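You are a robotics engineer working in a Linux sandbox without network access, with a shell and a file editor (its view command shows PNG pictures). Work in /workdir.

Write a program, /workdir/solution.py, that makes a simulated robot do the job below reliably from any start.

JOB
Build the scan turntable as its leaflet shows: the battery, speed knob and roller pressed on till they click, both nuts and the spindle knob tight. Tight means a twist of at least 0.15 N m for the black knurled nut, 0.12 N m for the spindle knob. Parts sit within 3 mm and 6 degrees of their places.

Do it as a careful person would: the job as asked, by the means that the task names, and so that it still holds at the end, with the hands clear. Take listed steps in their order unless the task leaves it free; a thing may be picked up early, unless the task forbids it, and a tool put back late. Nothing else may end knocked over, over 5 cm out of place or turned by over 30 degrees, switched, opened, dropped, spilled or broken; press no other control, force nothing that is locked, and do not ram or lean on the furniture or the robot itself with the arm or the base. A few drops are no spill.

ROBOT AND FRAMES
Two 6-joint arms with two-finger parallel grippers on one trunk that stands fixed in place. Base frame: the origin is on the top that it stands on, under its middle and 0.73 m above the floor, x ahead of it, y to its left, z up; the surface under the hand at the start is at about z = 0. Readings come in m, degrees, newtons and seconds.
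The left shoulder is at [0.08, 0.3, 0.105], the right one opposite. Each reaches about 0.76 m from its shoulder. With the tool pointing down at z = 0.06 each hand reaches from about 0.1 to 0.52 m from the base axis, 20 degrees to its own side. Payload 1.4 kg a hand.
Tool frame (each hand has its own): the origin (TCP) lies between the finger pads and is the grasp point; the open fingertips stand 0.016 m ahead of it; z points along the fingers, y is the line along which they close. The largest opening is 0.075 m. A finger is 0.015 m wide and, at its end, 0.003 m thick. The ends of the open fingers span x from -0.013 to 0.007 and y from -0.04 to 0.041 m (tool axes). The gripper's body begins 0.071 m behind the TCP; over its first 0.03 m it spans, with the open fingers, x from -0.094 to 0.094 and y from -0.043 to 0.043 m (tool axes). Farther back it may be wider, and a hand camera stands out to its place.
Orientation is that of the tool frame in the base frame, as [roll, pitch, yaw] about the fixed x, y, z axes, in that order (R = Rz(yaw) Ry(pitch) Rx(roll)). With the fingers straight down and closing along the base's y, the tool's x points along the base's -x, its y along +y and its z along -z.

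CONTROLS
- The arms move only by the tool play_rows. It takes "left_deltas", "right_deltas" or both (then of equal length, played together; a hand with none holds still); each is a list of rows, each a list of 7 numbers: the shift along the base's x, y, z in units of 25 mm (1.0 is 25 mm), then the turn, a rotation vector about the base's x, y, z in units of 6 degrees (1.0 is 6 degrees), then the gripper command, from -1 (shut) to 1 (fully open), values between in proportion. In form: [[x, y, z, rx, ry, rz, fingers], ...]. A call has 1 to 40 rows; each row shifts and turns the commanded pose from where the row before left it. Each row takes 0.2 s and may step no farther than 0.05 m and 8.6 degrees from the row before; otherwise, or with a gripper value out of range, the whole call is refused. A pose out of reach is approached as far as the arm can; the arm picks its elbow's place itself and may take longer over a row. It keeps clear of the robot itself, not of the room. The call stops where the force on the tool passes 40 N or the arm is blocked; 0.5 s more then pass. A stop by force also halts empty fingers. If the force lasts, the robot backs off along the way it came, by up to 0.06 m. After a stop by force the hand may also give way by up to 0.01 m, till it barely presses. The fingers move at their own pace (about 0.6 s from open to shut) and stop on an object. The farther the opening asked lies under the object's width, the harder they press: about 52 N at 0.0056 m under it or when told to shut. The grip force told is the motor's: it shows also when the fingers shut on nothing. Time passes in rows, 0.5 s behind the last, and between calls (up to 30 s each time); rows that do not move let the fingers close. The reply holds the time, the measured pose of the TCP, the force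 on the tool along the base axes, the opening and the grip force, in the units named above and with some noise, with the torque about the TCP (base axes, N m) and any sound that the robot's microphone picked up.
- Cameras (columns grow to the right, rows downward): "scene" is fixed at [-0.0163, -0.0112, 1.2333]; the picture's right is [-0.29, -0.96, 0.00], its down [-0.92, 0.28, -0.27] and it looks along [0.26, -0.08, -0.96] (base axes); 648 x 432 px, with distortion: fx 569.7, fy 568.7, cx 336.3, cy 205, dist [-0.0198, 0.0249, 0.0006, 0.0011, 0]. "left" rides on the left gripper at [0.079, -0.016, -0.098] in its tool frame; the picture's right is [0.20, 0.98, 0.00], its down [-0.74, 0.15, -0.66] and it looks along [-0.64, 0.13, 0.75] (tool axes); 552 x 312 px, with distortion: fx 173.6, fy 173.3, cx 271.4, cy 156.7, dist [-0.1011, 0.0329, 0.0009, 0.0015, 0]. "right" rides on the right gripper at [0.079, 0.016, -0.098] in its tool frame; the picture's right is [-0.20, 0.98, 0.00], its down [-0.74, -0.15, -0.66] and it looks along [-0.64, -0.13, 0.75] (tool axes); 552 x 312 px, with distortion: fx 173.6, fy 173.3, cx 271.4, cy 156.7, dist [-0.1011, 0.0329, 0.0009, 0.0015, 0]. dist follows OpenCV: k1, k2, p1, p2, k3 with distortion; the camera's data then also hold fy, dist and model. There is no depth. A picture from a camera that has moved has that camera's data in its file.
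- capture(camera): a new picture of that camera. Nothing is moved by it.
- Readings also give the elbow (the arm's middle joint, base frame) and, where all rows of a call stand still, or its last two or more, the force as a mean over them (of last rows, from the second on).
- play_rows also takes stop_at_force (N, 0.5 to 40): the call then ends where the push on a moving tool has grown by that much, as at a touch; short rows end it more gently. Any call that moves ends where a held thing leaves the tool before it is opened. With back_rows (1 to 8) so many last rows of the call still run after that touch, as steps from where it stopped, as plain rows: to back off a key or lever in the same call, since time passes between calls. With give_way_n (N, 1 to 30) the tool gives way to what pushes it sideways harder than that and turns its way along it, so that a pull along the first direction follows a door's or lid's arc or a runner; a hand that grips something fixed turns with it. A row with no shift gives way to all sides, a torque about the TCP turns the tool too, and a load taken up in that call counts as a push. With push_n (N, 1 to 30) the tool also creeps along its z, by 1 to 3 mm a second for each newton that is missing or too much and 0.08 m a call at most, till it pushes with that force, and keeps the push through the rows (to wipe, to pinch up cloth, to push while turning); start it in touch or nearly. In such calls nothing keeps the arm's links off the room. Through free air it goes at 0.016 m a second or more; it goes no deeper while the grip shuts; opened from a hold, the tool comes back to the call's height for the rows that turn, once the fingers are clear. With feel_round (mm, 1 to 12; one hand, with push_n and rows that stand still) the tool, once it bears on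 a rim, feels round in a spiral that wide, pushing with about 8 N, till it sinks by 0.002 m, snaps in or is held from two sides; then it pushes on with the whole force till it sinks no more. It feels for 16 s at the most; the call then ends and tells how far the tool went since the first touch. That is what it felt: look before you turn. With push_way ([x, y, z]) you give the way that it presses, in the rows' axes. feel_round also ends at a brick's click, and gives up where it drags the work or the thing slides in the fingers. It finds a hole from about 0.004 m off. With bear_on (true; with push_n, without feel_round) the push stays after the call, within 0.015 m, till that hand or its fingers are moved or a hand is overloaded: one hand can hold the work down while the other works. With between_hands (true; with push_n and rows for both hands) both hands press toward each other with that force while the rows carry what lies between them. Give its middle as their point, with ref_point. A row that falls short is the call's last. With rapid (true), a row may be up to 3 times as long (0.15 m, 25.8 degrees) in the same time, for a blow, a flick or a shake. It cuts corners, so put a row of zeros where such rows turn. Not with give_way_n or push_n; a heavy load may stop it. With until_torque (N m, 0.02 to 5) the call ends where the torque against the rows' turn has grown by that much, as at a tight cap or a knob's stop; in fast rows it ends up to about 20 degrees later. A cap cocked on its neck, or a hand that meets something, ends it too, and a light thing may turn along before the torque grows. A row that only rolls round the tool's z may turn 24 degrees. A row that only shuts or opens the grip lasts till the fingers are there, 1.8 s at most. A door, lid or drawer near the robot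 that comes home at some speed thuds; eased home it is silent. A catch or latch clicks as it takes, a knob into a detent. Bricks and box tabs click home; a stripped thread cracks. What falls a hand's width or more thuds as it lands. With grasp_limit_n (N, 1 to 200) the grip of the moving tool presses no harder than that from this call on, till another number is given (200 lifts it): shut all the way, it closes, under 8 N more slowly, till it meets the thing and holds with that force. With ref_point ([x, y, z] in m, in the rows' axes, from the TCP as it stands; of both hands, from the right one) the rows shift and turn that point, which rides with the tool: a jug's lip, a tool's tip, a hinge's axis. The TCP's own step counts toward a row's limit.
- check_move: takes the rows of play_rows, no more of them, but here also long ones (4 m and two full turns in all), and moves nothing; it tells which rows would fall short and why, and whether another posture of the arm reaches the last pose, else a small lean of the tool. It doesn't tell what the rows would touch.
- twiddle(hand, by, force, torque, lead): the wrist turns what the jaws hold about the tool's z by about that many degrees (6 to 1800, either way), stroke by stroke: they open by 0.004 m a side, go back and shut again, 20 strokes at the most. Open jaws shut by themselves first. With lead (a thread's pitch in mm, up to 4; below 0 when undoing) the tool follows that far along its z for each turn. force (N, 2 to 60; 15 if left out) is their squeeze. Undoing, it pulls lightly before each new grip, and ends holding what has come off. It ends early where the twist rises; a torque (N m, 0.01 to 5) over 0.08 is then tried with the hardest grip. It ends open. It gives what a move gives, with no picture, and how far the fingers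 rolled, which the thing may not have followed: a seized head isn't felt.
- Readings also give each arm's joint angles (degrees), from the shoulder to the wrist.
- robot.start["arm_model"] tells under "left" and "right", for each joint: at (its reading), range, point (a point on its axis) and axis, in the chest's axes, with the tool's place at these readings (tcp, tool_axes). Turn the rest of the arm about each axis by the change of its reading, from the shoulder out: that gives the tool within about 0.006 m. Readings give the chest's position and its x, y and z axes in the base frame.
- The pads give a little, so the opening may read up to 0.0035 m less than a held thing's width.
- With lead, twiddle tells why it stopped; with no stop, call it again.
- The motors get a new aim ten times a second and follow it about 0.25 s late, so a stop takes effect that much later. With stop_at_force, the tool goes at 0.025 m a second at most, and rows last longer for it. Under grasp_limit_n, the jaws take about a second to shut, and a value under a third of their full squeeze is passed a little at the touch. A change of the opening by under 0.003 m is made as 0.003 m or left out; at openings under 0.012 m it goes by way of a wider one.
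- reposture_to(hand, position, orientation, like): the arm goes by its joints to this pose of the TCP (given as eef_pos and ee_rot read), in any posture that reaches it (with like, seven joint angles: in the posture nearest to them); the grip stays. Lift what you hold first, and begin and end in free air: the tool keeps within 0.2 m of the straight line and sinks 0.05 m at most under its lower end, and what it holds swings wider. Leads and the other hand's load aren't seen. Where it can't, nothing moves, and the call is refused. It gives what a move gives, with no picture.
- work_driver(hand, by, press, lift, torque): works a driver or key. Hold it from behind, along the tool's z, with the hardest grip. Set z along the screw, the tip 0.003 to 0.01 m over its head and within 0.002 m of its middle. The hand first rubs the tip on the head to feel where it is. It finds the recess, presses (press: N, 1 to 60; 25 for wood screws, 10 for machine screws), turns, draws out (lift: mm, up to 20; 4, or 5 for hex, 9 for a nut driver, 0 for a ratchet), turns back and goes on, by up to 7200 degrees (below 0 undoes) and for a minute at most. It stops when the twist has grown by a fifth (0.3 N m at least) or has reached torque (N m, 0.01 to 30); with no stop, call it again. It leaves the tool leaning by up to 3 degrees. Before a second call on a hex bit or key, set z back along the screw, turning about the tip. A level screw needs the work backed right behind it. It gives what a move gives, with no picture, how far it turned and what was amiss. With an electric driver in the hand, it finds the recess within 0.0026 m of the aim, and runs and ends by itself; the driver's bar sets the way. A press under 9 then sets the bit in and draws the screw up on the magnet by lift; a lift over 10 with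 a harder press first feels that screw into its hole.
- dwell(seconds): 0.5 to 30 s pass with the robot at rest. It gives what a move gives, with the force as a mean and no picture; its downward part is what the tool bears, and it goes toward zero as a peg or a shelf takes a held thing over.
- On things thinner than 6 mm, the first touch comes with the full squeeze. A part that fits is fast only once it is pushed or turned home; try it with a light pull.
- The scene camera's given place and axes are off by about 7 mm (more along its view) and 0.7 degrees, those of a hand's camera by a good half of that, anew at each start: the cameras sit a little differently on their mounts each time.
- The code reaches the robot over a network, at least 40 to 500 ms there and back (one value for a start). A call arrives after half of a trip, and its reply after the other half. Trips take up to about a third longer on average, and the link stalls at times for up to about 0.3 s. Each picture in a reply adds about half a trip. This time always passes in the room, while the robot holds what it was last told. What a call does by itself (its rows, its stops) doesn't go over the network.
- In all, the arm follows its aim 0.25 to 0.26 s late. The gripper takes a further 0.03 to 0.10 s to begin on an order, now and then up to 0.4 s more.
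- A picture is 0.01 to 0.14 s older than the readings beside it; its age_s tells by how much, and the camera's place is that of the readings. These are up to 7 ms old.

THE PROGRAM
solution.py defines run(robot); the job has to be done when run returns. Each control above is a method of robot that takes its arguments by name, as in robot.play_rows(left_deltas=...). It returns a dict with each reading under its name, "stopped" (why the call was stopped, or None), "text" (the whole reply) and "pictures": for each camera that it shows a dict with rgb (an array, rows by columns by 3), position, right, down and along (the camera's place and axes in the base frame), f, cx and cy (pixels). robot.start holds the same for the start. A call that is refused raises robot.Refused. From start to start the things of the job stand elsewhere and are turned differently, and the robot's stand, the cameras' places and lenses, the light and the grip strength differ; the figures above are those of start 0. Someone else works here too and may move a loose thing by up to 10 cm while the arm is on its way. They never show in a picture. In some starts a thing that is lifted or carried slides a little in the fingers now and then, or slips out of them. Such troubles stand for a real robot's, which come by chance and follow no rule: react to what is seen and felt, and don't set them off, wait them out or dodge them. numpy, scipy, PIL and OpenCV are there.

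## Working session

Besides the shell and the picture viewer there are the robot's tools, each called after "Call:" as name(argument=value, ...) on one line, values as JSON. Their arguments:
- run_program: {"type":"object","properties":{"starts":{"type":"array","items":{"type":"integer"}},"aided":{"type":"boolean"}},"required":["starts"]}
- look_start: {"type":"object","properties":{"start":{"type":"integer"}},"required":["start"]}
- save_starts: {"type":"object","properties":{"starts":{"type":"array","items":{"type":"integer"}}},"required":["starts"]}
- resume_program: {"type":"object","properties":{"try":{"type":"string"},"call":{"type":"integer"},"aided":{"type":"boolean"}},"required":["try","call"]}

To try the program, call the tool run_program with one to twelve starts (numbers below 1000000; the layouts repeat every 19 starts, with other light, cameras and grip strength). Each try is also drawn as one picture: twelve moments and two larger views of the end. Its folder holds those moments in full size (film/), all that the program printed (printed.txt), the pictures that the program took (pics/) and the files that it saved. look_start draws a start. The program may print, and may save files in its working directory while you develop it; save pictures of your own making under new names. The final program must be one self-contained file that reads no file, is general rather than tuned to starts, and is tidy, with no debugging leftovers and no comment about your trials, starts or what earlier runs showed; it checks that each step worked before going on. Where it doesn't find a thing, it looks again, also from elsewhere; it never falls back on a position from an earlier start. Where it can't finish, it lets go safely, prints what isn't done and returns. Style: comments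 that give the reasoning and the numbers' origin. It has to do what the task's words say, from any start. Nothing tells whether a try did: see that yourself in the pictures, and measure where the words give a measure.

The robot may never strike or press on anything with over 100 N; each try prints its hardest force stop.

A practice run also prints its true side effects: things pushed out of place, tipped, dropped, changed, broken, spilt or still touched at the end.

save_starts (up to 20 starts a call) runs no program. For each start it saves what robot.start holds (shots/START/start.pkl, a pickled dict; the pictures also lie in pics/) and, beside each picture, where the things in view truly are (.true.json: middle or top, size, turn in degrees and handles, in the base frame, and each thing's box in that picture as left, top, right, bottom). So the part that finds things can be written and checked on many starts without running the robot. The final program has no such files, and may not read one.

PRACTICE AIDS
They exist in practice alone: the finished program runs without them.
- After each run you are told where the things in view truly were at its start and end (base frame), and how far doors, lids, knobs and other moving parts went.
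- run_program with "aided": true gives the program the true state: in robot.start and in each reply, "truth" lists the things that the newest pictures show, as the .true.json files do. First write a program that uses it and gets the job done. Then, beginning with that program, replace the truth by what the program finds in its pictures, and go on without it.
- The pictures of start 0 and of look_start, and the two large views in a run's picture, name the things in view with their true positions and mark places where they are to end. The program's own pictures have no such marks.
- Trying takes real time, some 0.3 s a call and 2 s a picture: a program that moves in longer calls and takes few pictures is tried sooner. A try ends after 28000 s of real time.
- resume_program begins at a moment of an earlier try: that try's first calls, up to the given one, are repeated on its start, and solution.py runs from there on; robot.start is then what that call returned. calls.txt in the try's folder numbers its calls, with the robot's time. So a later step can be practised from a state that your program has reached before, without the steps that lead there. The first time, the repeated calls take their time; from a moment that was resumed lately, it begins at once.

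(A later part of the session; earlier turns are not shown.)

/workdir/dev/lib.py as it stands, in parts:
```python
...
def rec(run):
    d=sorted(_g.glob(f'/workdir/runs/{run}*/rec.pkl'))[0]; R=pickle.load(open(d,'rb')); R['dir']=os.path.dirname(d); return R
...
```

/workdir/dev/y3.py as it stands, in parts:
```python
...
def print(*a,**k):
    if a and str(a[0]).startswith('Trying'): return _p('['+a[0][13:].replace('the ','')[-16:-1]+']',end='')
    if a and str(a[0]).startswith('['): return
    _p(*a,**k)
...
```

```bash
cd /workdir/dev; cat src/j_hand.py; cat t100.py sv.py
```

```text
# ---------------------------------------------------------------------------
# Holding, inserting and tightening a part.
# ---------------------------------------------------------------------------

class Hold:
    """A part between the fingers; `grip` is its pose in the tool frame.  Against the dark base the
    edges of dark parts mislead, so the grip is measured over the mat, at the part's `origin`."""

    def __init__(self, arm, part):
        self.arm, self.kind, self.width, self.origin = arm, part.shape, arm.opening, part.pose
        # The fingers have centred the part, and squared it if it has flat sides.
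        self.grip = inverse(arm.tool) @ part.pose
        if astray(part.pose):
            self.grip = nudged(self.grip, np.r_[0, 0, 0, np.cross(self.grip[:3, 2], unit(self.grip[:3, 2] * [1, 0, 1]))])
        if len(self.kind.grips) < len(YAWS):
            self.grip = self.grip @ standing(0, 0, wrapped(np.arctan2(-self.grip[1, 0], self.grip[1, 1]), np.pi / 2))
        self.grip[1, 3] -= carry(self.grip, self.kind.level * UP[None])[0, 1]

    @property
    def thing(self):
        return Thing(self.kind, self.arm.tool @ self.grip)

    @property
    def load(self):
        return carry(self.grip, self.kind.hull)

    @property
    def lost(self):
        return self.arm.opening < self.width - 4 * MM

    def sight(self, view, others, margin):
        """A fit of the part, and whether it has slid: then it must fit better so, by this margin.
        One view tells a part's lean and its distance too poorly, so these are left as they were."""
        tool, guess = self.arm.tool, self.thing.pose
        doubt = spread(np.array([1.2, 0.4, 0.7]) * MM, np.array([0.4, 0.4, 0.8]) * DEG, tool[:3, :3],
                       guess[:3, 3] - carry(tool, PINCH[None])[0])
        stayed = Fit(view, self.kind, guess, doubt, others)
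        slid = search_fit(view, self.kind, guess, doubt + spread(4 * MM * UP, 0), others) if stayed.match < 0.85 else stayed
        note('held', kind=self.kind, cam=view.pose, tool=tool, w=self.arm.opening, pose=stayed.pose, slid=slid.pose, guess=guess, m0=stayed.match, match=slid.match)  # DEV
        apart = length(np.subtract(*view.project(np.array([slid.pose, stayed.pose])[:, :3, 3])))
        return (slid, True) if slid.match > stayed.match + margin and apart > 1.5 else (stayed, False)

    def measure(self, others):
        """Measures how the part sits in the fingers now; tells whether it was recognised, or is hidden by them."""
        fit, _ = self.sight(self.arm.look(), others, 0.1)
        self.check()
        if fit.match > 0.3:
            self.grip = inverse(self.arm.tool) @ fit.pose
        return fit.match > 0.3 or fit.count < 15

    def check(self):
        if self.lost:
            raise Setback(f'the {self.kind.name} slipped out')


class Insertion:
    """Brings a held part from above its place into it.

    The fits are tighter than the arm is exact, the pins have flat tops, and friction stops the arm
    from sliding under load.  So the part is set on lightly, and lifted and set on elsewhere if it
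    did not go in.  `errors` are guesses of how far the part truly is from where it is reckoned; each
    miss makes some of them less likely, and the next try goes where most of the rest agree."""

    def __init__(self, table, hold, step, turn):
        self.table, self.hold, self.arm, self.step, self.turn = table, hold, hold.arm, step, turn
        self.drift = np.zeros(3)  # How far the part lands from where it is sent.
        # 4.5 N are enough to be sure of a touch, and 5.5 mm to be sure that the part has gone in.
        self.push = max(4.5 * self.arm.softness(hold.thing.pose[:3, 3]), 5.5 * MM)
        self.arm.sounds = ''
        self.arm.dip(self.arm.sent, 8 * MM)  # So the joints' backlash is taken up as it will be in each try.
        view = self.arm.look()
        _, self.in_doubt = hold.sight(view, [table.build], 0.2)
        self.sight_seat(view)
        # A single camera is least sure along its line of sight; some guesses are wild ones.
        sight = unit(self.seat[:3, :3].T @ (view.eye - hold.thing.pose[:3, 3]))
        draws = RANDOM.normal(size=(6000, 4)) * RANDOM.choice([1, 1, 1, 2, 3], (6000, 1))
        self.errors = np.array([0.8, 0.8, 0.7]) * MM * draws[:, :3] + 1 * MM * draws[:, 3:] * sight
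        self.odds = np.full(len(draws), 1 / len(draws))

    def sight_seat(self, view):
        self.seat = self.table.sight_base(view, self.step, self.hold.thing) @ self.table.place(self.step, self.turn)
        tool = self.tool_for(np.zeros(2), self.step.seat)
        joints = self.arm.link.inverse(np.array([tool, self.tool_for(np.zeros(2), self.step.top + 5 * MM)]))
        if not np.all(self.arm.reaches(joints, 0)) or self.arm.clearances(
                self.table.terrain(self.arm), joints[0], self.arm.opening).min() < -1.5 * MM:
            raise Setback(f'the {self.hold.kind.name} cannot be fitted as it is held')

    def tool_for(self, spot, height, lean=np.zeros(3)):
        """The tool's pose that sets the part's foot this far off the seat's middle and above the table."""
        return self.seat @ pose(np.r_[spot, height - self.step.seat] - self.drift, turn(lean)) @ inverse(self.hold.grip)

    def where(self):
        """The foot's offset from the seat's middle, and its height above the table, as reckoned."""
        return (inverse(self.seat) @ self.hold.thing.pose)[:3, 3] + self.step.seat * UP

    @property
    def height(self):
        return self.where()[2] + self.odds @ self.errors[:, 2]

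    @property
    def clicked(self):
        return 'snap' in self.arm.sounds

    def peck(self, spot, depth, trust):
        """Lifts the part and lowers it at a spot; gives how far from there it came to rest."""
        self.arm.dip(self.tool_for(spot, depth), self.step.top + 8 * MM + max(0.0, self.drift[2]) - depth)
        miss = self.where() - np.r_[spot, depth]
        self.drift = np.clip(self.drift + np.multiply(trust, miss), -15 * MM, 15 * MM)
        note('peck', spot=spot, at=self.where(), h=self.height, F=self.arm.force, up=miss[2], depth=depth, drift=self.drift)  # DEV
        self.hold.check()
        return miss

    def chances(self, spots, play):
        """For each spot and each guess, the chance that the part goes in there."""
        return 0.9 / (1 + (length(spots[..., None, :] + self.errors[:, :2]) / play) ** 4)

    def best_spot(self):
        spots = -RANDOM.choice(self.errors[:, :2], 200, p=self.odds)
        return spots[np.argmax(self.chances(spots, self.step.play + 0.3 * MM) @ self.odds)]

    def missed(self, at):
        """Most misses end on the rim, and so tell the error in height; near ones may wedge a little lower."""
        below = self.step.rim - at[2] - self.errors[:, 2]
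        near = 0.6 * self.chances(at[:2], self.step.play + 1 * MM)
        ending = (1 - near) * np.exp(-0.5 * (below / (0.45 * MM)) ** 2) + 0.3 * near * (np.abs(below - 1.7 * MM) < 1.7 * MM)
        self.odds *= (1 - self.chances(at[:2], self.step.play)) * (ending + 0.02)
        self.odds /= self.odds.sum()

    def rock(self, spot):
        """Wobbles the part under the push, to free it where it has wedged."""
        depth = self.where()[2] - self.push
        ways = [np.array([np.cos(a), np.sin(a)]) for a in np.arange(9) * np.pi / 4]
        tools = [self.tool_for(spot + 1.5 * MM * way, depth, 2 * DEG * np.array([-way[1], way[0], 0])) for way in ways]
        self.arm.slide(*tools, self.tool_for(spot, depth))

    def sink(self, goal):
        """Lowers a part that has gone in to this height."""
        spot, rocks = self.where()[:2], 0
        for _ in range(14):
            if self.arm.held_up - self.drift[2] < 0.6 * self.push:
                self.arm.slide(self.tool_for(spot, self.where()[2] - 1.2 * self.push), step=4 * MM)
            elif self.height > goal + 1.5 * MM and rocks < 3 and not self.clicked:
                self.rock(spot)
                rocks += 1
            else:
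                break
            note('sink', at=self.where(), h=self.height, F=self.arm.force, up=self.arm.held_up, rocks=rocks)  # DEV

    def press_with(self, *forces):
        for force in forces:
            if not self.clicked:
                self.arm.push(self.hold.thing.pose[:3, 3], force)
                note('press', at=self.where(), h=self.height, F=self.arm.force, up=self.arm.held_up, snap=self.clicked)  # DEV
        self.arm.relax()

    def press(self):
        """Presses till the catch clicks.  The catches take some 16 N, but a part that is held a little askew
        binds, and from 25 N on the fingers slide.  Then it is let go, and pressed on its top with shut fingers."""
        arm, hold = self.arm, self.hold
        self.press_with(15, 20, 24)
        if not self.clicked:
            tool, clear, span = arm.tool, headroom(hold.kind, hold.thing.pose), hold.width + 12 * MM
            arm.set_fingers(span)
            arm.rise(clear)
            arm.set_fingers(0)
            arm.dip(raised(tool, clear - 15 * MM), 10 * MM)
            self.press_with(15, 22, 28, 34)
            arm.rise(15 * MM)
            if not self.clicked:
                arm.set_fingers(span)
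                arm.land(tool, np.zeros(3))
                arm.set_fingers(0)
        return self.clicked

    def square_platter(self):
        """The platter turns a little as a peg goes in; the peg leads it back to how the leaflet shows it."""
        arm, platter = self.arm, self.table.host(self.step)
        arm.relax()
        for _ in range(3):
            base = self.table.sight_base(arm.look(), self.step, self.hold.thing)
            off = wrapped(yaw_of(platter.pose), PLATTER.period * DEG)
            note('square', off=off)  # DEV
            if abs(off) < 1.5 * DEG:  # That is 1.3 mm at the pegs.
                break
            here, there = (base @ platter.pose @ standing(0, 0, [0, -off]) @ standing(*self.step.at))[:, :3, 3]
            arm.slide(shifted(arm.sent, there - here), step=1 * MM)

    def finish(self):
        """Takes a part home that has gone in; tells whether it got there.  Fingertips that land beside
        it may hold it up a little, and then it slides home when let go."""
        step = self.step
        if step.finish != 'click':
            self.sink(step.seat)
            home = self.height < step.seat + min(0.35 * (step.rim - step.seat), 6 * MM)
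            if home and step.host is PLATTER:
                self.square_platter()
            return home
        if not self.clicked:
            self.sink(step.seat + 3 * MM)
        return self.clicked or self.press()

    def feel_rim(self):
        """The height that the part is reckoned at when set on well off the middle.  On one side it may slip off."""
        across, rests = 5.5 * MM * (self.seat[:3, :3].T @ self.arm.tool[:3, 1])[:2], []
        for side in 1, -1:
            self.peck(side * across, self.step.rim - self.push, (0.3, 0.3, 0))
            rests.append(self.where())
        highest = max(rests, key=lambda rest: rest[2])
        self.missed(highest)
        return highest[2]

    def run(self, tries):
        """Tells whether the part went in; if not, it is left in the air."""
        step, jams = self.step, 0
        for _ in range(3):  # In the air, to learn the drift.
            if length(self.peck(np.zeros(2), step.top + 5 * MM, 0.8)) < 3.5 * MM:
                break
        felt = self.feel_rim() if step.lead else 0.0  # So short a way in can only be told from that.
        for _ in range(tries):
            self.peck(self.best_spot(), step.rim - self.push, (0.35, 0.35, 0))
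            rest = self.where()
            felt = max(felt, rest[2])
            if not step.lead and 1.2 * MM < step.rim - self.height < 3.5 * MM:
                self.rock(rest[:2])
                note('rock', at=self.where(), h=self.height, F=self.arm.force, up=self.arm.held_up, rocks=0)  # DEV
            entered = rest[2] < felt - 0.55 * step.lead if step.lead else self.height < step.rim - 3.5 * MM
            if not entered and not self.clicked:
                self.missed(rest)
            elif step.finish == 'screw' or self.finish():
                return True
            else:
                self.missed(rest)
                if (jams := jams + 1) == 2:
                    break
        self.arm.slide(raised(self.arm.sent, self.arm.held_up + step.top + 12 * MM - self.where()[2]))
        return False


class Tightening:
    """Screws down a part that sits on its thread, by strokes about the thread's axis.  The tool
    mostly leans, so the robot's own twiddling, which turns about the tool's axis, would not do."""

    PITCH = 1 * MM
    TIGHT = 0.27  # N m: well over the 0.15 asked for, as friction adds up to 0.1 to the reading.
    PRESS = 8     # N: by its weight alone the base holds only 0.3 N m before it turns along.

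    def __init__(self, table, hold, step, turn):
        self.table, self.hold, self.step = table, hold, step
        self.base = table.sight_base(hold.arm.look(), step, hold.thing)
        self.top, self.turned = (inverse(self.base) @ hold.thing.pose)[2, 3], 0.0
        self.use(hold.arm, inverse(hold.grip), turn)

    def use(self, arm, grip, turn=0.0):
        """Lays out the strokes for an arm and a grip."""
        self.arm = self.hold.arm = arm
        self.hold.grip, self.turn, self.drift = inverse(grip), turn, np.zeros(3)
        self.angles = self.span()
        if len(self.angles) < 7:
            raise Setback(f'there is no room to turn the {self.hold.kind.name}')

    @property
    def place(self):
        """The part's pose on the base, sunk by its turns so far; the threads are 6 to 7 mm long."""
        return levelled(self.table.place(self.step, self.turn), self.top - min(self.PITCH * self.turned / (2 * np.pi), 7 * MM))

    @property
    def axis(self):
        return (self.base @ self.place)[:3, 3]

    @property
    def angle(self):
        return yaw_of(inverse(self.base @ self.place) @ self.hold.thing.pose)

    def tools(self, angles):
        """The tool's poses that turn the part by these angles from how it was set on."""
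        return self.base @ self.place @ standing(0, 0, angles) @ inverse(self.hold.grip)

    def sight(self):
        self.base = self.table.sight_base(self.arm.look(), self.step, Thing(self.hold.kind, self.base @ self.place))

    def span(self):
        """The angles of the longest stroke that the arm and the room allow."""
        angles = np.arange(70, -76, -5) * DEG
        fine = np.isfinite(tool_costs(self.arm, self.table.terrain(self.arm), raised(self.tools(angles), self.step.seat - self.top),
                                      self.hold.width + SPARE, self.top - self.step.seat + 12 * MM, 1 * MM))
        middle = np.argmin(np.abs(angles))
        return angles[middle + 1 - np.logical_and.accumulate(fine[middle::-1]).sum():
                      middle + np.logical_and.accumulate(fine[middle:]).sum()]

    def wring(self, angles, pace, **options):
        """Presses the part down and turns it through these angles; tells whether the twist ended that."""
        arm, start = self.arm, self.angle
        arm.push(self.axis, self.PRESS)
        stop = arm.attempt(arm.pressing(arm.link.inverse(self.tools(angles)), self.axis, self.PRESS), pace, **options)
        self.turned += max(0.0, start - self.angle)
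        note('stroke', stop=stop, T=arm.torque[2], F=arm.force, reached=self.angle, at=(inverse(self.base @ self.table.place(self.step)) @ self.hold.thing.pose)[:3, 3], w=arm.opening)  # DEV
        if stop and 'torque' not in stop:
            raise Setback(stop)
        return bool(stop)

    def stroke(self):
        """Tells whether the part got tight.  A stop by the twist slackens the arm, so the twist is then
        measured at rest, 7 degrees farther on; it grows by 0.012 N m a degree."""
        for _ in range(6):
            ahead = self.angles[:-1][self.angles[:-1] < self.angle - 2 * DEG]
            if not len(ahead) or not self.wring(ahead, 0.8, until_torque=0.3):
                break
            self.wring(np.full(4, self.angle - 7 * DEG), 0.3)
            if self.arm.torque[2] > self.TIGHT:
                return True
        return False

    def take_anew(self, look):
        """Lets go, turns the hand back and grips again; tells whether the part was there."""
        arm, hold, here = self.arm, self.hold, self.angle
        arm.relax()
        arm.span = hold.width + SPARE
        back = np.r_[here, self.angles[self.angles > here][::-1]]
        arm.follow([arm.goal] * 2 + [*arm.link.inverse(raised(self.tools(back), np.linspace(0, 6 * MM, len(back))))], 0.8)
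        if look:
            self.sight()
        self.drift = arm.land(self.tools(self.angles[0]), self.drift)
        arm.set_fingers(0)
        return abs(arm.opening - hold.width) < 1.5 * MM

    def run(self):
        """Tells whether the part got tight.  If not, it is not on its thread."""
        holding = self.arm.span == 0
        for count in itertools.count():
            if holding and self.stroke():
                return True
            if self.turned > 12 * 2 * np.pi or count > 200:  # The threads have about six turns.
                return False
            holding = self.take_anew(count % 5 == 4) or self.take_anew(True)
            if not holding:
                raise Setback(f'the fingers do not close well on the {self.hold.kind.name}')
"""compact story of notes between two calls"""
import sys
from lib import *
R=rec(sys.argv[1]); a,b=int(sys.argv[2]),int(sys.argv[3]); skip=sys.argv[4:]
f=lambda v:np.round(np.asarray(v)*1e3,1).tolist()
lean=lambda T:round(float(np.degrees(np.arccos(np.clip(T[2,2],-1,1)))))
for n in R['notes']:
    if not a<=n['call']<=b or n['tag'] in skip: continue
    t=n['tag']; c=n['call']
    if t=='move': print(c,'MOVE',n['kind'],n['arm'],round(n['cost'],2),f(n['pose'][:3,3]),'lean',lean(n['pose']),'toolz',n['grip'][:3,2].round(2),None if n['target'] is None else f(n['target'][:3,3]))
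    elif t=='inspect': print(c,t,'%.2f %.2f'%(n['match'],n['m1']),n['count'],f(n['off']))
    elif t=='peck': print(c,t,f(n['spot']),f(n['at']),'h',f(n['h']),'up',f(n['up']),'F',n['F'])
    elif t in('sink','rock','press'): print(c,t,f(n['at']),'h',f(n['h']),'up',f(n['up']),'F',n['F'],n.get('snap',''))
    elif t=='setback': print(c,'SETBACK',n['text'])
    elif t=='ident': print(c,t,n['was'],'->',n['kind'],'%.2f %.2f'%(n['score'],n['match']),f(n['pose'][:3,3]))
    elif t in('ident2','low'): print(c,t,n['kind'],'%.2f'%n['match'],f(n['pose'][:3,3]),f(n['guess'][:3,3]),lean(n['pose']))
    elif t=='held': print(c,t,'%.2f %.2f'%(n['m0'],n['match']),f(n['pose'][:3,3]-n['guess'][:3,3]),f(n['slid'][:3,3]-n['guess'][:3,3]),'w',f(n['w']))
    elif t=='found': print(c,t,n['kind'],'%.2f %.2f'%(n['gain'],n['quality']),f(n['pose'][:3,3]),lean(n['pose']))
    elif t=='base': print(c,t,'%.2f'%n['match'],n['count'],f(n['pose'][:3,3]))
    elif t=='square': print(c,t,round(np.degrees(n['off']),1))
    elif t=='peer': print(c,t,f(n['lead']))
    elif t=='stroke': print(c,t,n['stop'] and n['stop'][:60],'T',n['T'],round(np.degrees(n['reached'])),f(n['at']),f(n['w']))
    elif t=='land': print(c,t,f(n['miss']),round(np.degrees(n['bend'])))
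"""sv.py RUN call call ... : the pictures of these calls with their fits drawn in -> v/a.png"""
from lib import *
KIND={k.name:k for k in (s.kind for s in STEPS)}; KIND['base']=BASE
def tile(R,c,half=62,sc=3,draw=True):
    v=View(pic_of(R,c)); N=[n for n in R['notes'] if n['call']==c and 'cam' in n and 'pose' in n]; items=[]
    if not N: return cv2.resize(gam(v.rgb.astype(np.uint8))[::-1,::-1],(2*half*sc,half*sc))
    v.pose=N[0]['cam']
    for p in hand_pieces(N[0]['w']): v.blank(carry(N[0]['tool'],p),1)
    for n in N:
        if n['tag']!='base': items.insert(0,(KIND[n['kind']],n['pose']))
        else: items.append((Assembly(Thing(KIND[k],p) for k,p in n['fitted']),n['pose']))
    im=overlay(v,items,sc,None,flip=False) if draw else cv2.resize(gam(v.rgb.astype(np.uint8)),None,fx=sc,fy=sc,interpolation=cv2.INTER_CUBIC)
    u=(v.project(items[0][1][None,:3,3]+UP*.008)[0]*sc).astype(int); h=half*sc
    im=cv2.copyMakeBorder(im,h,h,h,h,0); return im[max(u[1],0):u[1]+2*h,max(u[0],0):u[0]+2*h][::-1,::-1]
if __name__=='__main__':
    R=rec(sys.argv[1]); C=sys.argv[2:]
    mont([tile(R,abs(int(c)),draw=int(c)>0) for c in C],4,labels=C)
```

```bash
cd /workdir/dev; cat ../runs/038_start46/printed.txt | cut -c1-220 | head -40; python t100.py 038_start46 130 400 land | cut -c1-200 | head -60; python - <<'E'
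from lib import *
R=rec('038_start46')
for n in R['notes']:
    if n['tag']=='stock' and n['call']>=125:
        print(n['call'],[(k,np.round(p[:3,3]*1e3).astype(int).tolist(),round(w,2)) for k,p,w in n['loose']], 'clutter',np.round(np.array(n['clutter'])*1e3).tolist())
E
```

```text
76 ller l p1 m91; 100 tery l p3; Trying anew: the motor is not where it was seen.
Trying anew: the fallen motor cannot be gripped.
Trying anew: the fallen motor cannot be gripped.
Trying anew: the fallen motor cannot be gripped.
Trying anew: the fallen motor cannot be gripped.
Trying anew: the fallen motor cannot be gripped.
130 otor l p0; GAVE UP
wall 614 calls 336 sim 443
133 MOVE motor left 3.28 [301.0, 307.5, -0.8] lean 0 toolz [ 0.25 -0.43 -0.87] None
135 ident motor -> roller -0.03 0.26 [311.1, 288.0, 0.8]
135 ident speed knob -> speed knob 1.22 0.41 [411.9, 372.8, 1.4]
135 ident nut -> nut 1.10 0.37 [287.0, 370.5, -0.5]
135 ident nut -> nut 1.08 0.37 [291.0, 367.7, 0.0]
135 ident motor -> motor 1.83 0.93 [228.6, 312.2, 1.0]
135 ident ball post -> ball post 1.11 0.44 [312.6, 365.0, 0.0]
135 ident nut -> nut 1.10 0.37 [286.9, 370.5, -0.5]
135 ident speed knob -> speed knob 1.23 0.41 [412.2, 372.7, 1.2]
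135 SETBACK the motor is not where it was seen
143 ident nut -> spindle knob 0.39 0.42 [33.6, 43.3, 0.3]
165 ident ball post -> ball post 1.91 0.97 [142.3, -255.9, 1.2]
172 ident marker peg -> marker peg 1.85 0.85 [230.2, -207.0, -0.1]
179 ident nut -> nut 0.99 0.48 [81.6, 290.7, -0.7]
179 ident spindle knob -> spindle knob 1.39 0.66 [74.9, 206.9, -0.3]
182 ident bridge -> bridge 1.78 0.94 [127.2, -110.6, -1.5]
182 ident nut -> nut 2.01 0.98 [234.8, -142.4, -1.2]
185 ident platter -> platter 1.71 0.81 [440.3, -275.3, -0.7]
188 ident roller -> roller 2.01 0.94 [244.6, -15.0, -0.3]
188 ident marker peg -> marker peg 1.81 0.82 [255.8, -54.6, -0.1]
188 ident ball post -> ball post 1.87 0.88 [309.0, -40.7, -0.9]
200 ident roller -> roller 2.08 1.00 [241.6, -16.5, 0.1]
200 ident nut -> nut 1.94 0.98 [149.7, 12.7, -0.2]
204 ident marker peg -> marker peg 1.92 0.91 [306.0, -190.0, -0.4]
204 ident marker peg -> marker peg 1.90 0.92 [228.4, -205.5, -0.4]
204 ident nut -> nut 1.89 0.94 [233.2, -139.6, -0.9]
204 ident speed knob -> marker peg 1.83 0.92 [306.4, -190.0, -0.8]
209 ident speed knob -> speed knob 1.91 0.93 [251.2, 115.6, -0.2]
213 ident spindle knob -> spindle knob 1.09 0.46 [474.3, 364.9, -0.2]
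213 ident idler -> idler 1.88 0.96 [483.0, 265.3, -0.8]
217 ident spindle knob -> spindle knob 1.90 0.93 [508.6, -403.2, 1.0]
220 peer [86.0, 244.1, -0.0]
223 peer [86.0, 244.1, -0.0]
226 peer [86.0, 244.1, -0.0]
226 found motor 0.41 0.37 [40.2, 267.2, 5.2] 46
250 SETBACK the fallen motor cannot be gripped
279 SETBACK the fallen motor cannot be gripped
304 SETBACK the fallen motor cannot be gripped
323 SETBACK the fallen motor cannot be gripped
336 SETBACK the fallen motor cannot be gripped
132 [('drum', [415, 116, -1], np.float64(1.97)), ('motor', [301, 308, -1], np.float64(1.82)), ('drum', [487, 442, 0], np.float64(0.07)), ('nut', [339, 456, 0], np.float64(0.28)), ('ball post', [145, -251, 0], np.float64(0.8)), ('nut', [104, 305, 0], np.float64(0.54)), ('speed knob', [391, 382, 0], np.float64(0.36)), ('nut', [36, 61, 0], np.float64(0.47)), ('spindle knob', [507, -407, 0], np.float64(0.92)), ('nut', [312, 447, 0], np.float64(0.35)), ('nut', [293, 371, 0], np.float64(0.37)), ('spindle knob', [479, 364, 0], np.float64(0.29)), ('spindle knob', [77, 215, 0], np.float64(0.68)), ('nut', [178, 355, 0], np.float64(0.29)), ('speed knob', [632, 370, 0], np.float64(0.29)), ('bridge', [127, -110, 0], np.float64(0.9)), ('idler', [484, 265, 0], np.float64(0.83)), ('platter', [441, -276, 0], np.float64(0.87)), ('roller', [246, -17, 0], np.float64(0.97)), ('nut', [153, 12, 0], np.float64(0.88)), ('nut', [234, -141, 0], np.float64(0.89)), ('marker peg', [305, -192, 0], np.float64(0.89)), ('speed knob', [250, 119, 0], np.float64(0.96)), ('marker peg', [228, -207, 0], np.float64(0.88)), ('marker peg', [254, -55, 0], np.float64(0.91)), ('nut', [309, 385, 0], np.float64(0.3)), ('ball post', [309, -42, 0], np.float64(0.84))] clutter []
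140 [('drum', [415, 116, -1], np.float64(1.97)), ('drum', [487, 442, 0], np.float64(0.07)), ('nut', [339, 456, 0], np.float64(0.28)), ('ball post', [145, -251, 0], np.float64(0.8)), ('nut', [104, 305, 0], np.float64(0.54)), ('nut', [36, 61, 0], np.float64(0.47)), ('spindle knob', [479, 364, 0], np.float64(0.29)), ('spindle knob', [77, 215, 0], np.float64(0.68)), ('nut', [178, 355, 0], np.float64(0.29)), ('speed knob', [632, 370, 0], np.float64(0.29)), ('bridge', [127, -110, 0], np.float64(0.9)), ('platter', [441, -276, 0], np.float64(0.87)), ('roller', [246, -17, 0], np.float64(0.97)), ('nut', [153, 12, 0], np.float64(0.88)), ('marker peg', [305, -192, 0], np.float64(0.89)), ('speed knob', [250, 119, 0], np.float64(0.96)), ('marker peg', [228, -207, 0], np.float64(0.88)), ('marker peg', [254, -55, 0], np.float64(0.91)), ('motor', [229, 312, 1], np.float64(1.93)), ('idler', [484, 265, 0], np.float64(0.83)), ('spindle knob', [507, -407, 0], np.float64(0.92)), ('nut', [312, 447, 0], np.float64(0.35)), ('nut', [295, 371, 0], 0.01), ('nut', [234, -141, 0], np.float64(0.89)), ('nut', [309, 385, 0], 0.01), ('ball post', [309, -42, 0], np.float64(0.84)), ('speed knob', [391, 382, 0], 0.01)] clutter []
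255 [('drum', [415, 116, -1], np.float64(1.97)), ('drum', [487, 442, 0], np.float64(0.07)), ('nut', [339, 456, 0], np.float64(0.28)), ('ball post', [142, -256, 1], np.float64(1.97)), ('spindle knob', [479, 364, 0], 0.0), ('spindle knob', [75, 207, 0], np.float64(1.66)), ('nut', [178, 355, 0], np.float64(0.29)), ('speed knob', [632, 370, 0], np.float64(0.29)), ('bridge', [127, -111, -1], np.float64(1.94)), ('platter', [440, -275, -1], np.float64(1.81)), ('roller', [242, -16, 0], np.float64(2.0)), ('nut', [150, 13, 0], np.float64(1.98)), ('speed knob', [251, 116, 0], np.float64(1.92)), ('marker peg', [228, -206, 0], np.float64(1.92)), ('marker peg', [256, -55, 0], np.float64(1.82)), ('motor', [229, 312, 1], np.float64(1.93)), ('idler', [483, 265, -1], np.float64(1.96)), ('spindle knob', [509, -403, 1], np.float64(1.93)), ('nut', [312, 447, 0], np.float64(0.35)), ('nut', [233, -140, -1], np.float64(1.94)), ('nut', [309, 385, 0], 0.01), ('ball post', [309, -41, -1], np.float64(1.88)), ('speed knob', [391, 382, 0], 0.01), ('marker peg', [306, -190, -1], np.float64(1.92)), ('motor', [40, 267, 5], np.float64(1.37)), ('ball post', [295, 374, 0], np.float64(0.3)), ('ball post', [104, 305, 0], np.float64(0.54))] clutter [[23.0, 66.0, 25.0]]
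280 [('drum', [415, 116, -1], np.float64(1.97)), ('drum', [487, 442, 0], np.float64(0.07)), ('nut', [339, 456, 0], np.float64(0.28)), ('ball post', [142, -256, 1], np.float64(1.97)), ('spindle knob', [479, 364, 0], 0.0), ('spindle knob', [75, 207, 0], np.float64(1.66)), ('nut', [178, 355, 0], np.float64(0.29)), ('speed knob', [632, 370, 0], np.float64(0.29)), ('bridge', [127, -111, -1], np.float64(1.94)), ('platter', [440, -275, -1], np.float64(1.81)), ('roller', [242, -16, 0], np.float64(2.0)), ('nut', [150, 13, 0], np.float64(1.98)), ('speed knob', [251, 116, 0], np.float64(1.92)), ('marker peg', [228, -206, 0], np.float64(1.92)), ('marker peg', [256, -55, 0], np.float64(1.82)), ('motor', [229, 312, 1], np.float64(1.93)), ('idler', [483, 265, -1], np.float64(1.96)), ('spindle knob', [509, -403, 1], np.float64(1.93)), ('nut', [312, 447, 0], np.float64(0.35)), ('nut', [233, -140, -1], np.float64(1.94)), ('nut', [309, 385, 0], 0.01), ('ball post', [309, -41, -1], np.float64(1.88)), ('speed knob', [391, 382, 0], 0.01), ('marker peg', [306, -190, -1], np.float64(1.92)), ('motor', [40, 267, 5], np.float64(1.37)), ('ball post', [295, 374, 0], np.float64(0.3)), ('ball post', [104, 305, 0], np.float64(0.54))] clutter [[23.0, 66.0, 25.0]]
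305 [('drum', [415, 116, -1], np.float64(1.97)), ('drum', [487, 442, 0], np.float64(0.07)), ('nut', [339, 456, 0], np.float64(0.28)), ('ball post', [142, -256, 1], np.float64(1.97)), ('spindle knob', [479, 364, 0], 0.0), ('spindle knob', [75, 207, 0], np.float64(1.66)), ('nut', [178, 355, 0], np.float64(0.29)), ('speed knob', [632, 370, 0], np.float64(0.29)), ('bridge', [127, -111, -1], np.float64(1.94)), ('platter', [440, -275, -1], np.float64(1.81)), ('roller', [242, -16, 0], np.float64(2.0)), ('nut', [150, 13, 0], np.float64(1.98)), ('speed knob', [251, 116, 0], np.float64(1.92)), ('marker peg', [228, -206, 0], np.float64(1.92)), ('marker peg', [256, -55, 0], np.float64(1.82)), ('motor', [229, 312, 1], np.float64(1.93)), ('idler', [483, 265, -1], np.float64(1.96)), ('spindle knob', [509, -403, 1], np.float64(1.93)), ('nut', [312, 447, 0], np.float64(0.35)), ('nut', [233, -140, -1], np.float64(1.94)), ('nut', [309, 385, 0], 0.01), ('ball post', [309, -41, -1], np.float64(1.88)), ('speed knob', [391, 382, 0], 0.01), ('marker peg', [306, -190, -1], np.float64(1.92)), ('motor', [40, 267, 5], np.float64(1.37)), ('ball post', [295, 374, 0], np.float64(0.3)), ('ball post', [104, 305, 0], np.float64(0.54))] clutter [[23.0, 66.0, 25.0]]
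324 [('drum', [415, 116, -1], np.float64(1.97)), ('drum', [487, 442, 0], np.float64(0.07)), ('nut', [339, 456, 0], np.float64(0.28)), ('ball post', [142, -256, 1], np.float64(1.97)), ('spindle knob', [479, 364, 0], 0.0), ('spindle knob', [75, 207, 0], np.float64(1.66)), ('nut', [178, 355, 0], np.float64(0.29)), ('speed knob', [632, 370, 0], np.float64(0.29)), ('bridge', [127, -111, -1], np.float64(1.94)), ('platter', [440, -275, -1], np.float64(1.81)), ('roller', [242, -16, 0], np.float64(2.0)), ('nut', [150, 13, 0], np.float64(1.98)), ('speed knob', [251, 116, 0], np.float64(1.92)), ('marker peg', [228, -206, 0], np.float64(1.92)), ('marker peg', [256, -55, 0], np.float64(1.82)), ('motor', [229, 312, 1], np.float64(1.93)), ('idler', [483, 265, -1], np.float64(1.96)), ('spindle knob', [509, -403, 1], np.float64(1.93)), ('nut', [312, 447, 0], np.float64(0.35)), ('nut', [233, -140, -1], np.float64(1.94)), ('nut', [309, 385, 0], 0.01), ('ball post', [309, -41, -1], np.float64(1.88)), ('speed knob', [391, 382, 0], 0.01), ('marker peg', [306, -190, -1], np.float64(1.92)), ('motor', [40, 267, 5], np.float64(1.37)), ('ball post', [295, 374, 0], np.float64(0.3)), ('ball post', [104, 305, 0], np.float64(0.54))] clutter [[23.0, 66.0, 25.0]]
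```

```bash
cd /workdir/dev; cat src/e_scan.py
```

```text
# ---------------------------------------------------------------------------
# Finding things: each kind is drawn into the picture, to see where it explains the colours.
# ---------------------------------------------------------------------------

# A tone is log brightness, log red over green, and log blue over green, all counted from the
# mat's, so that exposure and colour cast drop out.  These are the measured tones of upper faces.
TONES = {'white': (0.5, 0.31, 0.1), 'chrome': (0.2, 0.3, 0.1), 'metal': (0.05, 0.28, 0.11), 'grey': (-0.25, 0.28, 0.17),
         'dark': (-0.6, 0.24, 0.12), 'black': (-0.75, 0.23, 0.13), 'hole': (-1, 0.25, 0.12),
         'blue': (-0.22, -0.05, 0.62), 'green': (-0.25, -0.38, -0.28), 'print': (0.15, 0.08, -0.05),
         'yellow': (-0.05, 0.5, -1.1), 'orange': (-0.15, 0.98, -0.41), 'copper': (-0.1, 0.75, -0.25),
         'red': (-0.38, 1.41, 0.23), 'wood': (0.05, 0.57, -0.25), 'mirror': (0.28, 0.14, 0.07)}
SHADE = np.array([-0.4, -0.1, -0.05])  # What a side face differs by.
ROUGHLY = spread(3 * MM, 3 * DEG)
TONE_WEIGHTS = np.float32([1, 2.5, 2.5])  # Brightness varies 2.5 times as much as hue does.


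def grown(mask, pixels):
    return cv2.dilate(mask.astype(np.uint8), cv2.getStructuringElement(cv2.MORPH_ELLIPSE, (2 * pixels + 1,) * 2)) > 0


def astray(place):
    """Whether a part at this place does not stand on the mat, as it does at first."""
    return lean_of(place) > 6 * DEG or place[2, 3] > 5 * MM


def underneath(kind, place):
    """The point under the middle of a part at this place, at the height at which it rests."""
    return np.r_[carry(place, kind.middle[None])[0, :2], max(0.0, carry(place, kind.hull)[:, 2].min())]


class Sighting(Thing):
    """`gain` is how much of the picture's difference from bare mat the thing explains;
    `quality`, up to 1, how fully it does so, and how clear of other things it stands.  `worth`
    is how far it is believed, and `doubt` the covariance of its pose."""
    upside_down = False  # Then `pose` is that of an upright part with the same outline.

    def __init__(self, shape, place, gain=0.0, quality=0.5):
        super().__init__(shape, place)
        self.gain, self.quality, self.worth, self.doubt = gain, quality, quality, ROUGHLY

    @property
    def fallen(self):
        return self.upside_down or astray(self.pose)


class Scan:
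    """The tones of a view, but for the pixels that the `known` convex pieces cover."""
    BORDER = 4

    def __init__(self, view, known=()):
        self.view = view = copy.copy(view)
        view.blind = view.blind.copy()
        for piece in known:
            view.blank(piece, 1)
        tones = np.log(view.rgb + 12) @ np.float32([[1 / 3, 1, 0], [1 / 3, -1, -1], [1 / 3, 0, 1]])
        green = (tones[..., 1] < -0.15) & (np.abs(tones[..., 2] + 0.13) < 0.15)
        self.tones = tones - np.median(tones[green], 0) if green.any() else tones
        # Shadows only darken the mat; glare brightens it and washes out its colour.
        light, red, blue = cv2.split(cv2.GaussianBlur(self.tones, (0, 0), 0.8))
        yellow = (blue < -0.5) & (np.abs(red - 0.3) < 0.35) & (light > -0.38)
        self.open = np.float32((view.blind == 0) & ~self.yellow_line(yellow))
        self.mat = self.open * ((np.abs(blue) < 0.11) & (red > -0.17) & (light > -0.7)
                                & (red < np.interp(light, [-0.7, 0, 0.4], [0.06, 0.11, 0.23])))
        pure = self.open * ~grown(self.mat == 0, 1)
        self.backdrop = (cv2.GaussianBlur(self.tones * pure[..., None], (0, 0), 6)
                         / (cv2.GaussianBlur(pure, (0, 0), 6)[..., None] + 0.01))
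        self.excess = (self.tones - self.backdrop) * TONE_WEIGHTS * self.open[..., None]

    def yellow_line(self, yellow):
        """The pixels of the line on the mat.  The idler's hub is yellow too, but only 35 mm wide."""
        labels = ndimage.label(yellow)[0]
        corners = [[[across.start, down.start], [across.stop, down.stop]] for down, across in ndimage.find_objects(labels)]
        long = [label for label, ends in enumerate(corners, 1) if length(np.subtract(*self.view.on_plane(ends))) > 0.08]
        return grown(np.isin(labels, long), 2)

    def draw(self, shape, place):
        """A patch with the thing's tones times their cover, the cover, and the patch's corner."""
        faces = []
        for solid, piece in zip(shape.solids, Thing(shape, place).pieces):
            # Of a ball, or of a solid that does not stand level, most of what shows faces up.
            level, tone = abs(place[2, 2]) > 0.9 and not isinstance(solid, Ball), np.array(TONES[solid.colour])
            top = [(piece[piece[:, 2] > piece[:, 2].max() - MM], tone)]
            faces.append([(piece, tone + SHADE * level)] + top * int(level))
        faces = sum(sorted(faces, key=lambda solid: -length(solid[0][0].mean(0) - self.view.eye)), [])
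        faces += [(carry(place, points), TONES[colour]) for points, colour in shape.patches if place[2, 2] > 0.9]
        pixels = self.view.project(np.vstack([points for points, _ in faces]))
        low = np.floor(pixels.min(0)).astype(int) - self.BORDER
        size = np.minimum(np.ceil(pixels.max(0)).astype(int) + self.BORDER + 1 - low, self.view.size)
        fine = 3 if size.max() < 50 else 1
        patch = np.zeros((*size[::-1] * fine, 4), np.float32)
        outlines = np.split(((pixels - low + 0.5) * fine).astype(np.int32), np.cumsum([len(points) for points, _ in faces]))
        for outline, (_, tone) in zip(outlines, faces):
            cv2.fillConvexPoly(patch, cv2.convexHull(outline), (*tone, 1))
        patch = cv2.GaussianBlur(cv2.resize(patch, size, interpolation=cv2.INTER_AREA), (0, 0), 0.7)
        return patch[..., :3], patch[..., 3], low

    @staticmethod
    def window(image, low, high):
        """Part of an image; it is zero beyond the image's edges."""
        return cv2.warpAffine(image, np.float32([[1, 0, -low[0]], [0, 1, -low[1]]]), high - low, flags=cv2.INTER_NEAREST)

    def is_bare(self, thing, share=0.65):
        """Whether the picture shows the mat where this thing would be."""
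        _, cover, low = self.draw(thing.shape, thing.pose)
        return (self.window(self.mat, low, low + cover.shape[::-1]) * cover).sum() > share * cover.sum()

    def lacks(self, thing):
        """Whether a thing is gone.  Glare may give it the mat's tone, but leaves its edges."""
        return self.is_bare(thing) and Fit(self.view, thing.shape, thing.pose, spread(1.5 * MM, 1 * DEG)).match < 0.5

    def match(self, shape, place, reach, count=1):
        """The best sightings of a thing within `reach` pixels of this place."""
        tones, cover, low = self.draw(shape, place)
        high = low + cover.shape[::-1]
        excess, visible, mat = (self.window(image, low - reach, high + reach) for image in (self.excess, self.open, self.mat))
        expected = (tones - cover[..., None] * self.window(self.backdrop, low, high).mean((0, 1))) * TONE_WEIGHTS
        power, body = (expected * expected).sum(2), cover > 0.1
        rim = grown(body, 3) & ~grown(body, 1)
        total = lambda image, kernel: cv2.matchTemplate(image, kernel.astype(np.float32), cv2.TM_CCORR)
        gain = 2 * total(excess, expected) - total(visible, power)
        quality = (gain / np.maximum(total((excess * excess).sum(2), body), 0.6 * power.sum() + 1e-3)
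                   * np.minimum(1, total(mat, rim) / np.maximum(0.85 * total(visible, rim), 0.5 * rim.sum() + 1)))
        score = np.maximum(gain, 0) * quality
        rows, columns = np.nonzero(score == cv2.dilate(score, np.ones((7, 7))))
        best = np.argsort(-quality[rows, columns])[:count]
        middle = carry(place, shape.middle[None])
        moved = self.view.on_plane(self.view.project(middle) + np.c_[columns[best], rows[best]] - reach, middle[0, 2])
        return [Sighting(shape, shifted(place, shift), gain[at], quality[at])
                for shift, at in zip(moved - middle, zip(rows[best], columns[best]))]

    def search(self, shape, postures, wanted, tile=64, least=0.45):
        """Sightings of a shape in any of these postures, wherever `wanted` holds for its middle.
        Within a tile of the picture a thing looks much the same, wherever it is."""
        found = []
        for corner in itertools.product(*(range(0, size, tile) for size in self.view.size)):
            corners = corner + tile * np.array([[0.5, 0.5], [0, 0], [0, 1], [1, 0], [1, 1]])
            spots = self.view.on_plane(corners, carry(postures[0], shape.middle[None])[0, 2])
            if wanted(spots).any() and self.window(self.open - self.mat, *corners[1::3].astype(int)).sum() > 8:
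                for posture in postures:
                    for seen in self.match(shape, shifted(posture, spots[0] * [1, 1, 0]), tile // 2 + 2, 3):
                        if seen.quality > least - 0.2 and wanted(seen.pose[:3, 3]):
                            found += self.match(shape, seen.pose, 3)
        return [seen for seen in found if seen.quality > least]

    def evidence(self, colours, solids):
        """For each pixel, from -1 to 1, how much better one of these colours explains it than the mat does,
        with these solids (convex pieces and their colours) on it.  A face may be lit or in the shade."""
        expected = np.array([self.backdrop] * 2)
        for piece, colour in sorted(solids, key=lambda solid: solid[0][:, 2].max()):
            for image, look in zip(expected, (colour, colour.replace('metal', 'dark'))):  # Metal mirrors the plate.
                cv2.fillConvexPoly(image, cv2.convexHull(self.view.project(piece).round().astype(np.int32)), TONES[look])
        misfit = lambda tones: length(np.maximum(np.abs(self.tones - tones - SHADE / 2) - np.abs(SHADE) / 2, 0) * TONE_WEIGHTS)
        behind, own = (1 - self.mat) * misfit(expected).min(0), np.min([misfit(TONES[colour]) for colour in colours], 0)
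        return cv2.GaussianBlur(np.float32(self.open * (behind - own) / np.maximum(behind + own, 0.3)), (0, 0), 0.7)

    def news(self, earlier):
        """For each pixel, how plainly something has turned up there since an earlier scan by the same camera."""
        change = cv2.GaussianBlur((self.tones - earlier.tones) * TONE_WEIGHTS, (0, 0), 1)
        return np.float32(length(change) * (self.open - self.mat) * earlier.open)

    def strangers(self, things):
        """Blocks over the patches that are neither mat, nor the yellow line, nor one of these things.
        Larger patches than the platter's are floor or wall."""
        labels = ndimage.label(ndimage.binary_opening((self.open > self.mat) & (self.tones[..., 2] > -0.4), np.ones((3, 3))))[0]
        for thing in things:
            pixels = np.clip(self.view.project(np.vstack(thing.pieces)), 0, self.view.size - 1).astype(int)
            labels[np.isin(labels, labels[pixels[:, 1], pixels[:, 0]])] = 0
        patches = [np.argwhere(labels == label)[:, ::-1] for label in np.unique(labels)[1:]]
        return [self.view.on_plane(pixels, 10 * MM) + 15 * MM * UP for pixels in patches if 20 < len(pixels) < 4000]


def overlap(a, b):
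    """Whether two things on the table would take up the same room."""
    ends = [np.vstack(thing.pieces)[:, :2].astype(np.float32) / MM for thing in (a, b)]
    return cv2.intersectConvexConvex(*map(cv2.convexHull, ends))[0] > 20


def likeliest(sightings):
    """The best sightings that can all be true at once."""
    kept = []
    for seen in sorted(sightings, key=lambda seen: -seen.gain * seen.quality):
        if not any(overlap(seen, other) for other in kept):
            kept.append(seen)
    return kept


def skin(kind, count=240):
    """For each solid of a part: evenly strewn points on its outside, their normals, and its colours."""
    hulls = [ConvexHull(piece) for piece in kind.pieces]
    for solid, hull in zip(kind.solids, hulls):
        corners = hull.points[hull.simplices]
        areas = length(np.cross(corners[:, 1] - corners[:, 0], corners[:, 2] - corners[:, 0]))
        faces = np.searchsorted(np.cumsum(areas), np.arange(0, areas.sum(), 2 * sum(h.area for h in hulls) / count))
        points, normals = (RANDOM.dirichlet([1, 1, 1], len(faces))[..., None] * corners[faces]).sum(1), hull.equations[faces, :3]
        outside = ~np.any([other.hides(points, 1 * MM * normals + 1e-9) for other in kind.solids], 0)
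        prints = [colour for _, colour in kind.patches if colour != 'hole']
        yield points[outside], normals[outside], [solid.colour] + prints


def is_reversed(kind, place, scans):
    """Whether these scans show a part's mark on the other end than it has in this pose.  Over the middle of
    a plain end the log brightness varies by under 0.03, over a marked one by over 0.07."""
    middle = 0.45 * np.ptp(kind.hull, axis=0) / 2 * (np.argwhere(np.ones((9, 9, 1))) / 4 - [1, 1, 0])
    votes = 0.0
    for scan, (end, height) in itertools.product(scans, kind.ends.items()):
        points = carry(place, middle + height * UP)
        pixels, facing = scan.view.project(points), end * unit(scan.view.eye - points[0]) @ place[:3, 2]
        if facing > 0.25 and scan.view.shows(pixels).all():
            note('end', end=end, facing=facing, std=sample(scan.tones[..., 0], pixels).std())  # DEV
            votes += end * kind.marked * facing ** 2 * np.clip(sample(scan.tones[..., 0], pixels).std() - 0.05, -0.03, 0.03)
    return votes < 0


def find_stray(kind, scans, solids, others, near):
    """A part that lies anyhow within some 2 cm of a point on the table or the build, from pictures of it
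    from several sides.  Random poses are bred toward those that cover most of its colours in all of them
    and stay out of the known solids, and then also toward those whose edges fit."""
    parts, terrain = list(skin(kind)), Terrain([piece for piece, _ in solids])
    outside = np.vstack([points for points, _, _ in parts])
    maps = [(scan.view, points, normals, scan.evidence(colours, solids))
            for points, normals, colours in parts if 'mirror' not in colours for scan in scans]

    def cover(places):
        total = 0
        for view, points, normals, image in maps:
            facing = np.maximum(unit(carry(inverse(places), view.eye[None])) @ normals.T, 0)[:, 0]
            total += (facing * sample(image, view.project(carry(places, points)))).sum(1)
        sunk = terrain.distance(carry(places, outside[::3]) + 3 * MM * UP) == 0
        return 4 * total / len(outside) / len(scans) - sunk.mean(1)  # A body's mean outline is a quarter of its skin.

    def breed(posture, sway):
        places = posture[None]
        width = np.array([0.012, 0.012, (0.012 + near[2] / 3) * sway, 15 * DEG * sway, 15 * DEG * sway, 20 * DEG])
        for count, blur in (400, 0), (100, 0), (60, 0), (100, 2), (100, 1.5), (60, 1.2), (60, 1):
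            steps = width * RANDOM.normal(size=(count, 6))
            places = np.vstack([places, nudged(RANDOM.choice(places, count) @ pose(kind.middle), steps) @ pose(-kind.middle)])
            worth = cover(places)
            if blur:
                worth += 1.5 * np.mean([edge_scores(scan.view, kind, places[0], places, others, blur) for scan in scans], 0)
            places, width = places[np.argsort(-worth)[:4]], np.minimum(width, [8 * MM] * 3 + [30 * DEG] * 3) * 0.72
        return worth.max() - 0.1 * sway - (lean_of(places[0]) > 135 * DEG), places[0], sway

    # Each family starts with another posture and heading.  Most parts rest level, on the mat or on the plate.
    heights = {0, PLATE * MM, near[2]} if terrain.distance(near) < 0.03 else {0}
    postures = [(raised(rest, height), 0.1) for rest in kind.rests for height in heights]
    postures += [(raised(kind.resting(yaw, lean), near[2] / 2 + 5 * MM), 1) for yaw in kind.sides for lean in (20, 60, 110)]
    families = [breed(standing(*near[:2], heading * DEG) @ posture, sway) for posture, sway in postures for heading in range(0, 360, 45)]
    options = []
    for worth, place, sway in sorted(families, key=lambda family: -family[0])[:4]:
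        doubt = spread(1.5 * MM, np.array([4 * sway, 4 * sway, 4]) * DEG, arm=-place[:3, :3] @ kind.middle)
        matches = []
        for scan in scans:
            fit = Fit(scan.view, kind, place, doubt, others)
            place, doubt, matches = fit.pose, fit.doubt + spread(0.7 * MM, 0.5 * DEG), matches + [fit.match]
        options.append((worth + np.mean(matches), Sighting(kind, place, cover(place[None])[0], np.mean(matches))))
        options[-1][1].doubt = doubt
    part = max(options, key=lambda option: option[0])[1]
    if is_reversed(kind, part.pose, scans):
        part.upside_down = lean_of(part.pose) < 45 * DEG
        part.pose = part.pose if part.upside_down else part.pose @ kind.flip
    return part
```

```bash
cd /workdir/dev; python t100.py 038_start49 877 1100 land base | cut -c1-200 | head -70; ls ../runs/038_start49 ../runs/038_start49/film; cat ../runs/038_start49/printed.txt | cut -c1-300 | tail -12
```

```text
877 inspect 0.85 0.91 89 [1.1, -0.7, 1.4, -22.4, -22.1, -0.4]
880 MOVE marker peg right 3.48 [138.1, -222.9, 1.7] lean 0 toolz [-0.3  -0.17 -0.94] None
882 ident marker peg -> marker peg 1.70 0.70 [135.0, -218.7, -0.3]
885 low marker peg 0.78 [135.7, -219.3, 0.9] [135.0, -218.7, -0.3] 0
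888 held 0.75 0.58 [0.0, -0.1, 0.1] [0.9, 0.9, -5.6] w 13.9
893 held 0.81 0.81 [-0.4, 0.1, 0.0] [-0.2, -0.2, 1.4] w 13.9
894 peck [0.0, 0.0] [-2.0, 0.4, 87.4] h 87.4 up -0.1 F [3.  4.1 1.3]
895 peck [0.1, -0.0] [-2.2, -2.1, 78.7] h 78.7 up 11.7 F [0.4 1.5 4.3]
896 rock [-4.1, -5.3, 77.6] h 77.6 up 12.8 F [-0.3  1.   4.9] 
897 sink [-6.4, -8.4, 78.0] h 78.0 up 14.3 F [1.1 2.8 4.6] 
898 sink [-3.2, -8.1, 69.5] h 69.5 up 5.6 F [2.1 3.2 2.5] 
899 sink [-4.0, -8.9, 68.5] h 68.6 up 15.8 F [1.9 3.3 6.3] 
901 square 4.7
903 square 4.5
905 square 4.3
910 inspect 0.38 0.42 36 [1.1, 5.0, -2.2, 13.5, -52.0, 0.9]
913 inspect 0.53 0.90 86 [15.4, -13.9, 3.8, -17.3, -8.7, 0.5]
916 inspect 0.40 0.92 80 [20.6, -16.6, -0.6, -37.8, -29.8, 0.2]
916 SETBACK the marker peg does not sit in its place
921 SETBACK no grip takes the marker peg to its place
922 SETBACK no grip takes the marker peg to its place
923 SETBACK no grip takes the marker peg to its place
924 SETBACK no grip takes the marker peg to its place
925 SETBACK no grip takes the marker peg to its place
../runs/038_start49:
calls.txt
ck_103.pkl
ck_126.pkl
ck_153.pkl
ck_178.pkl
ck_204.pkl
ck_229.pkl
ck_255.pkl
ck_278.pkl
ck_301.pkl
ck_329.pkl
ck_465.pkl
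ck_54.pkl
ck_661.pkl
ck_686.pkl
ck_77.pkl
ck_822.pkl
ck_850.pkl
ck_877.pkl
film
film.png
pics
printed.txt
rec.pkl
solution.py

../runs/038_start49/film:
00_0s.png
01_79s.png
02_209s.png
03_362s.png
04_556s.png
05_805s.png
06_1087s.png
07_1661s.png
08_1891s.png
09_2142s.png
10_2260s.png
11_2263s.png
54 ller l p1 m93; 77 tery l p3; 103 otor l p1 m86; 126 knob l p2; 153 ller r p1 r1; 178 dler l p1 m84; 204 drum l p1 m91; 229 post r p1 m64,63; 255 post r p1 m82; [291 581] route lacks 4
278 post r p1 m78; 301 idge r p1 m85; 329 nut r p4 s18 T0.31; 465 nut l p3 s36 T0.37; 661 tter r p1 m75; 686 knob r p3 s17 T0.65; 822  peg r p1 q1.1 m86; 850  peg r p1 q0.1 m85; Trying anew: the marker peg does not sit in its place.
Trying anew: no grip takes the marker peg to its place.
Trying anew: no grip takes the marker peg to its place.
Trying anew: no grip takes the marker peg to its place.
Trying anew: no grip takes the marker peg to its place.
Trying anew: no grip takes the marker peg to its place.
877  peg r p1 r2 q4.7,4.5,4.3 m38,53,40; GAVE UP
wall 1798 calls 925 sim 2257
```

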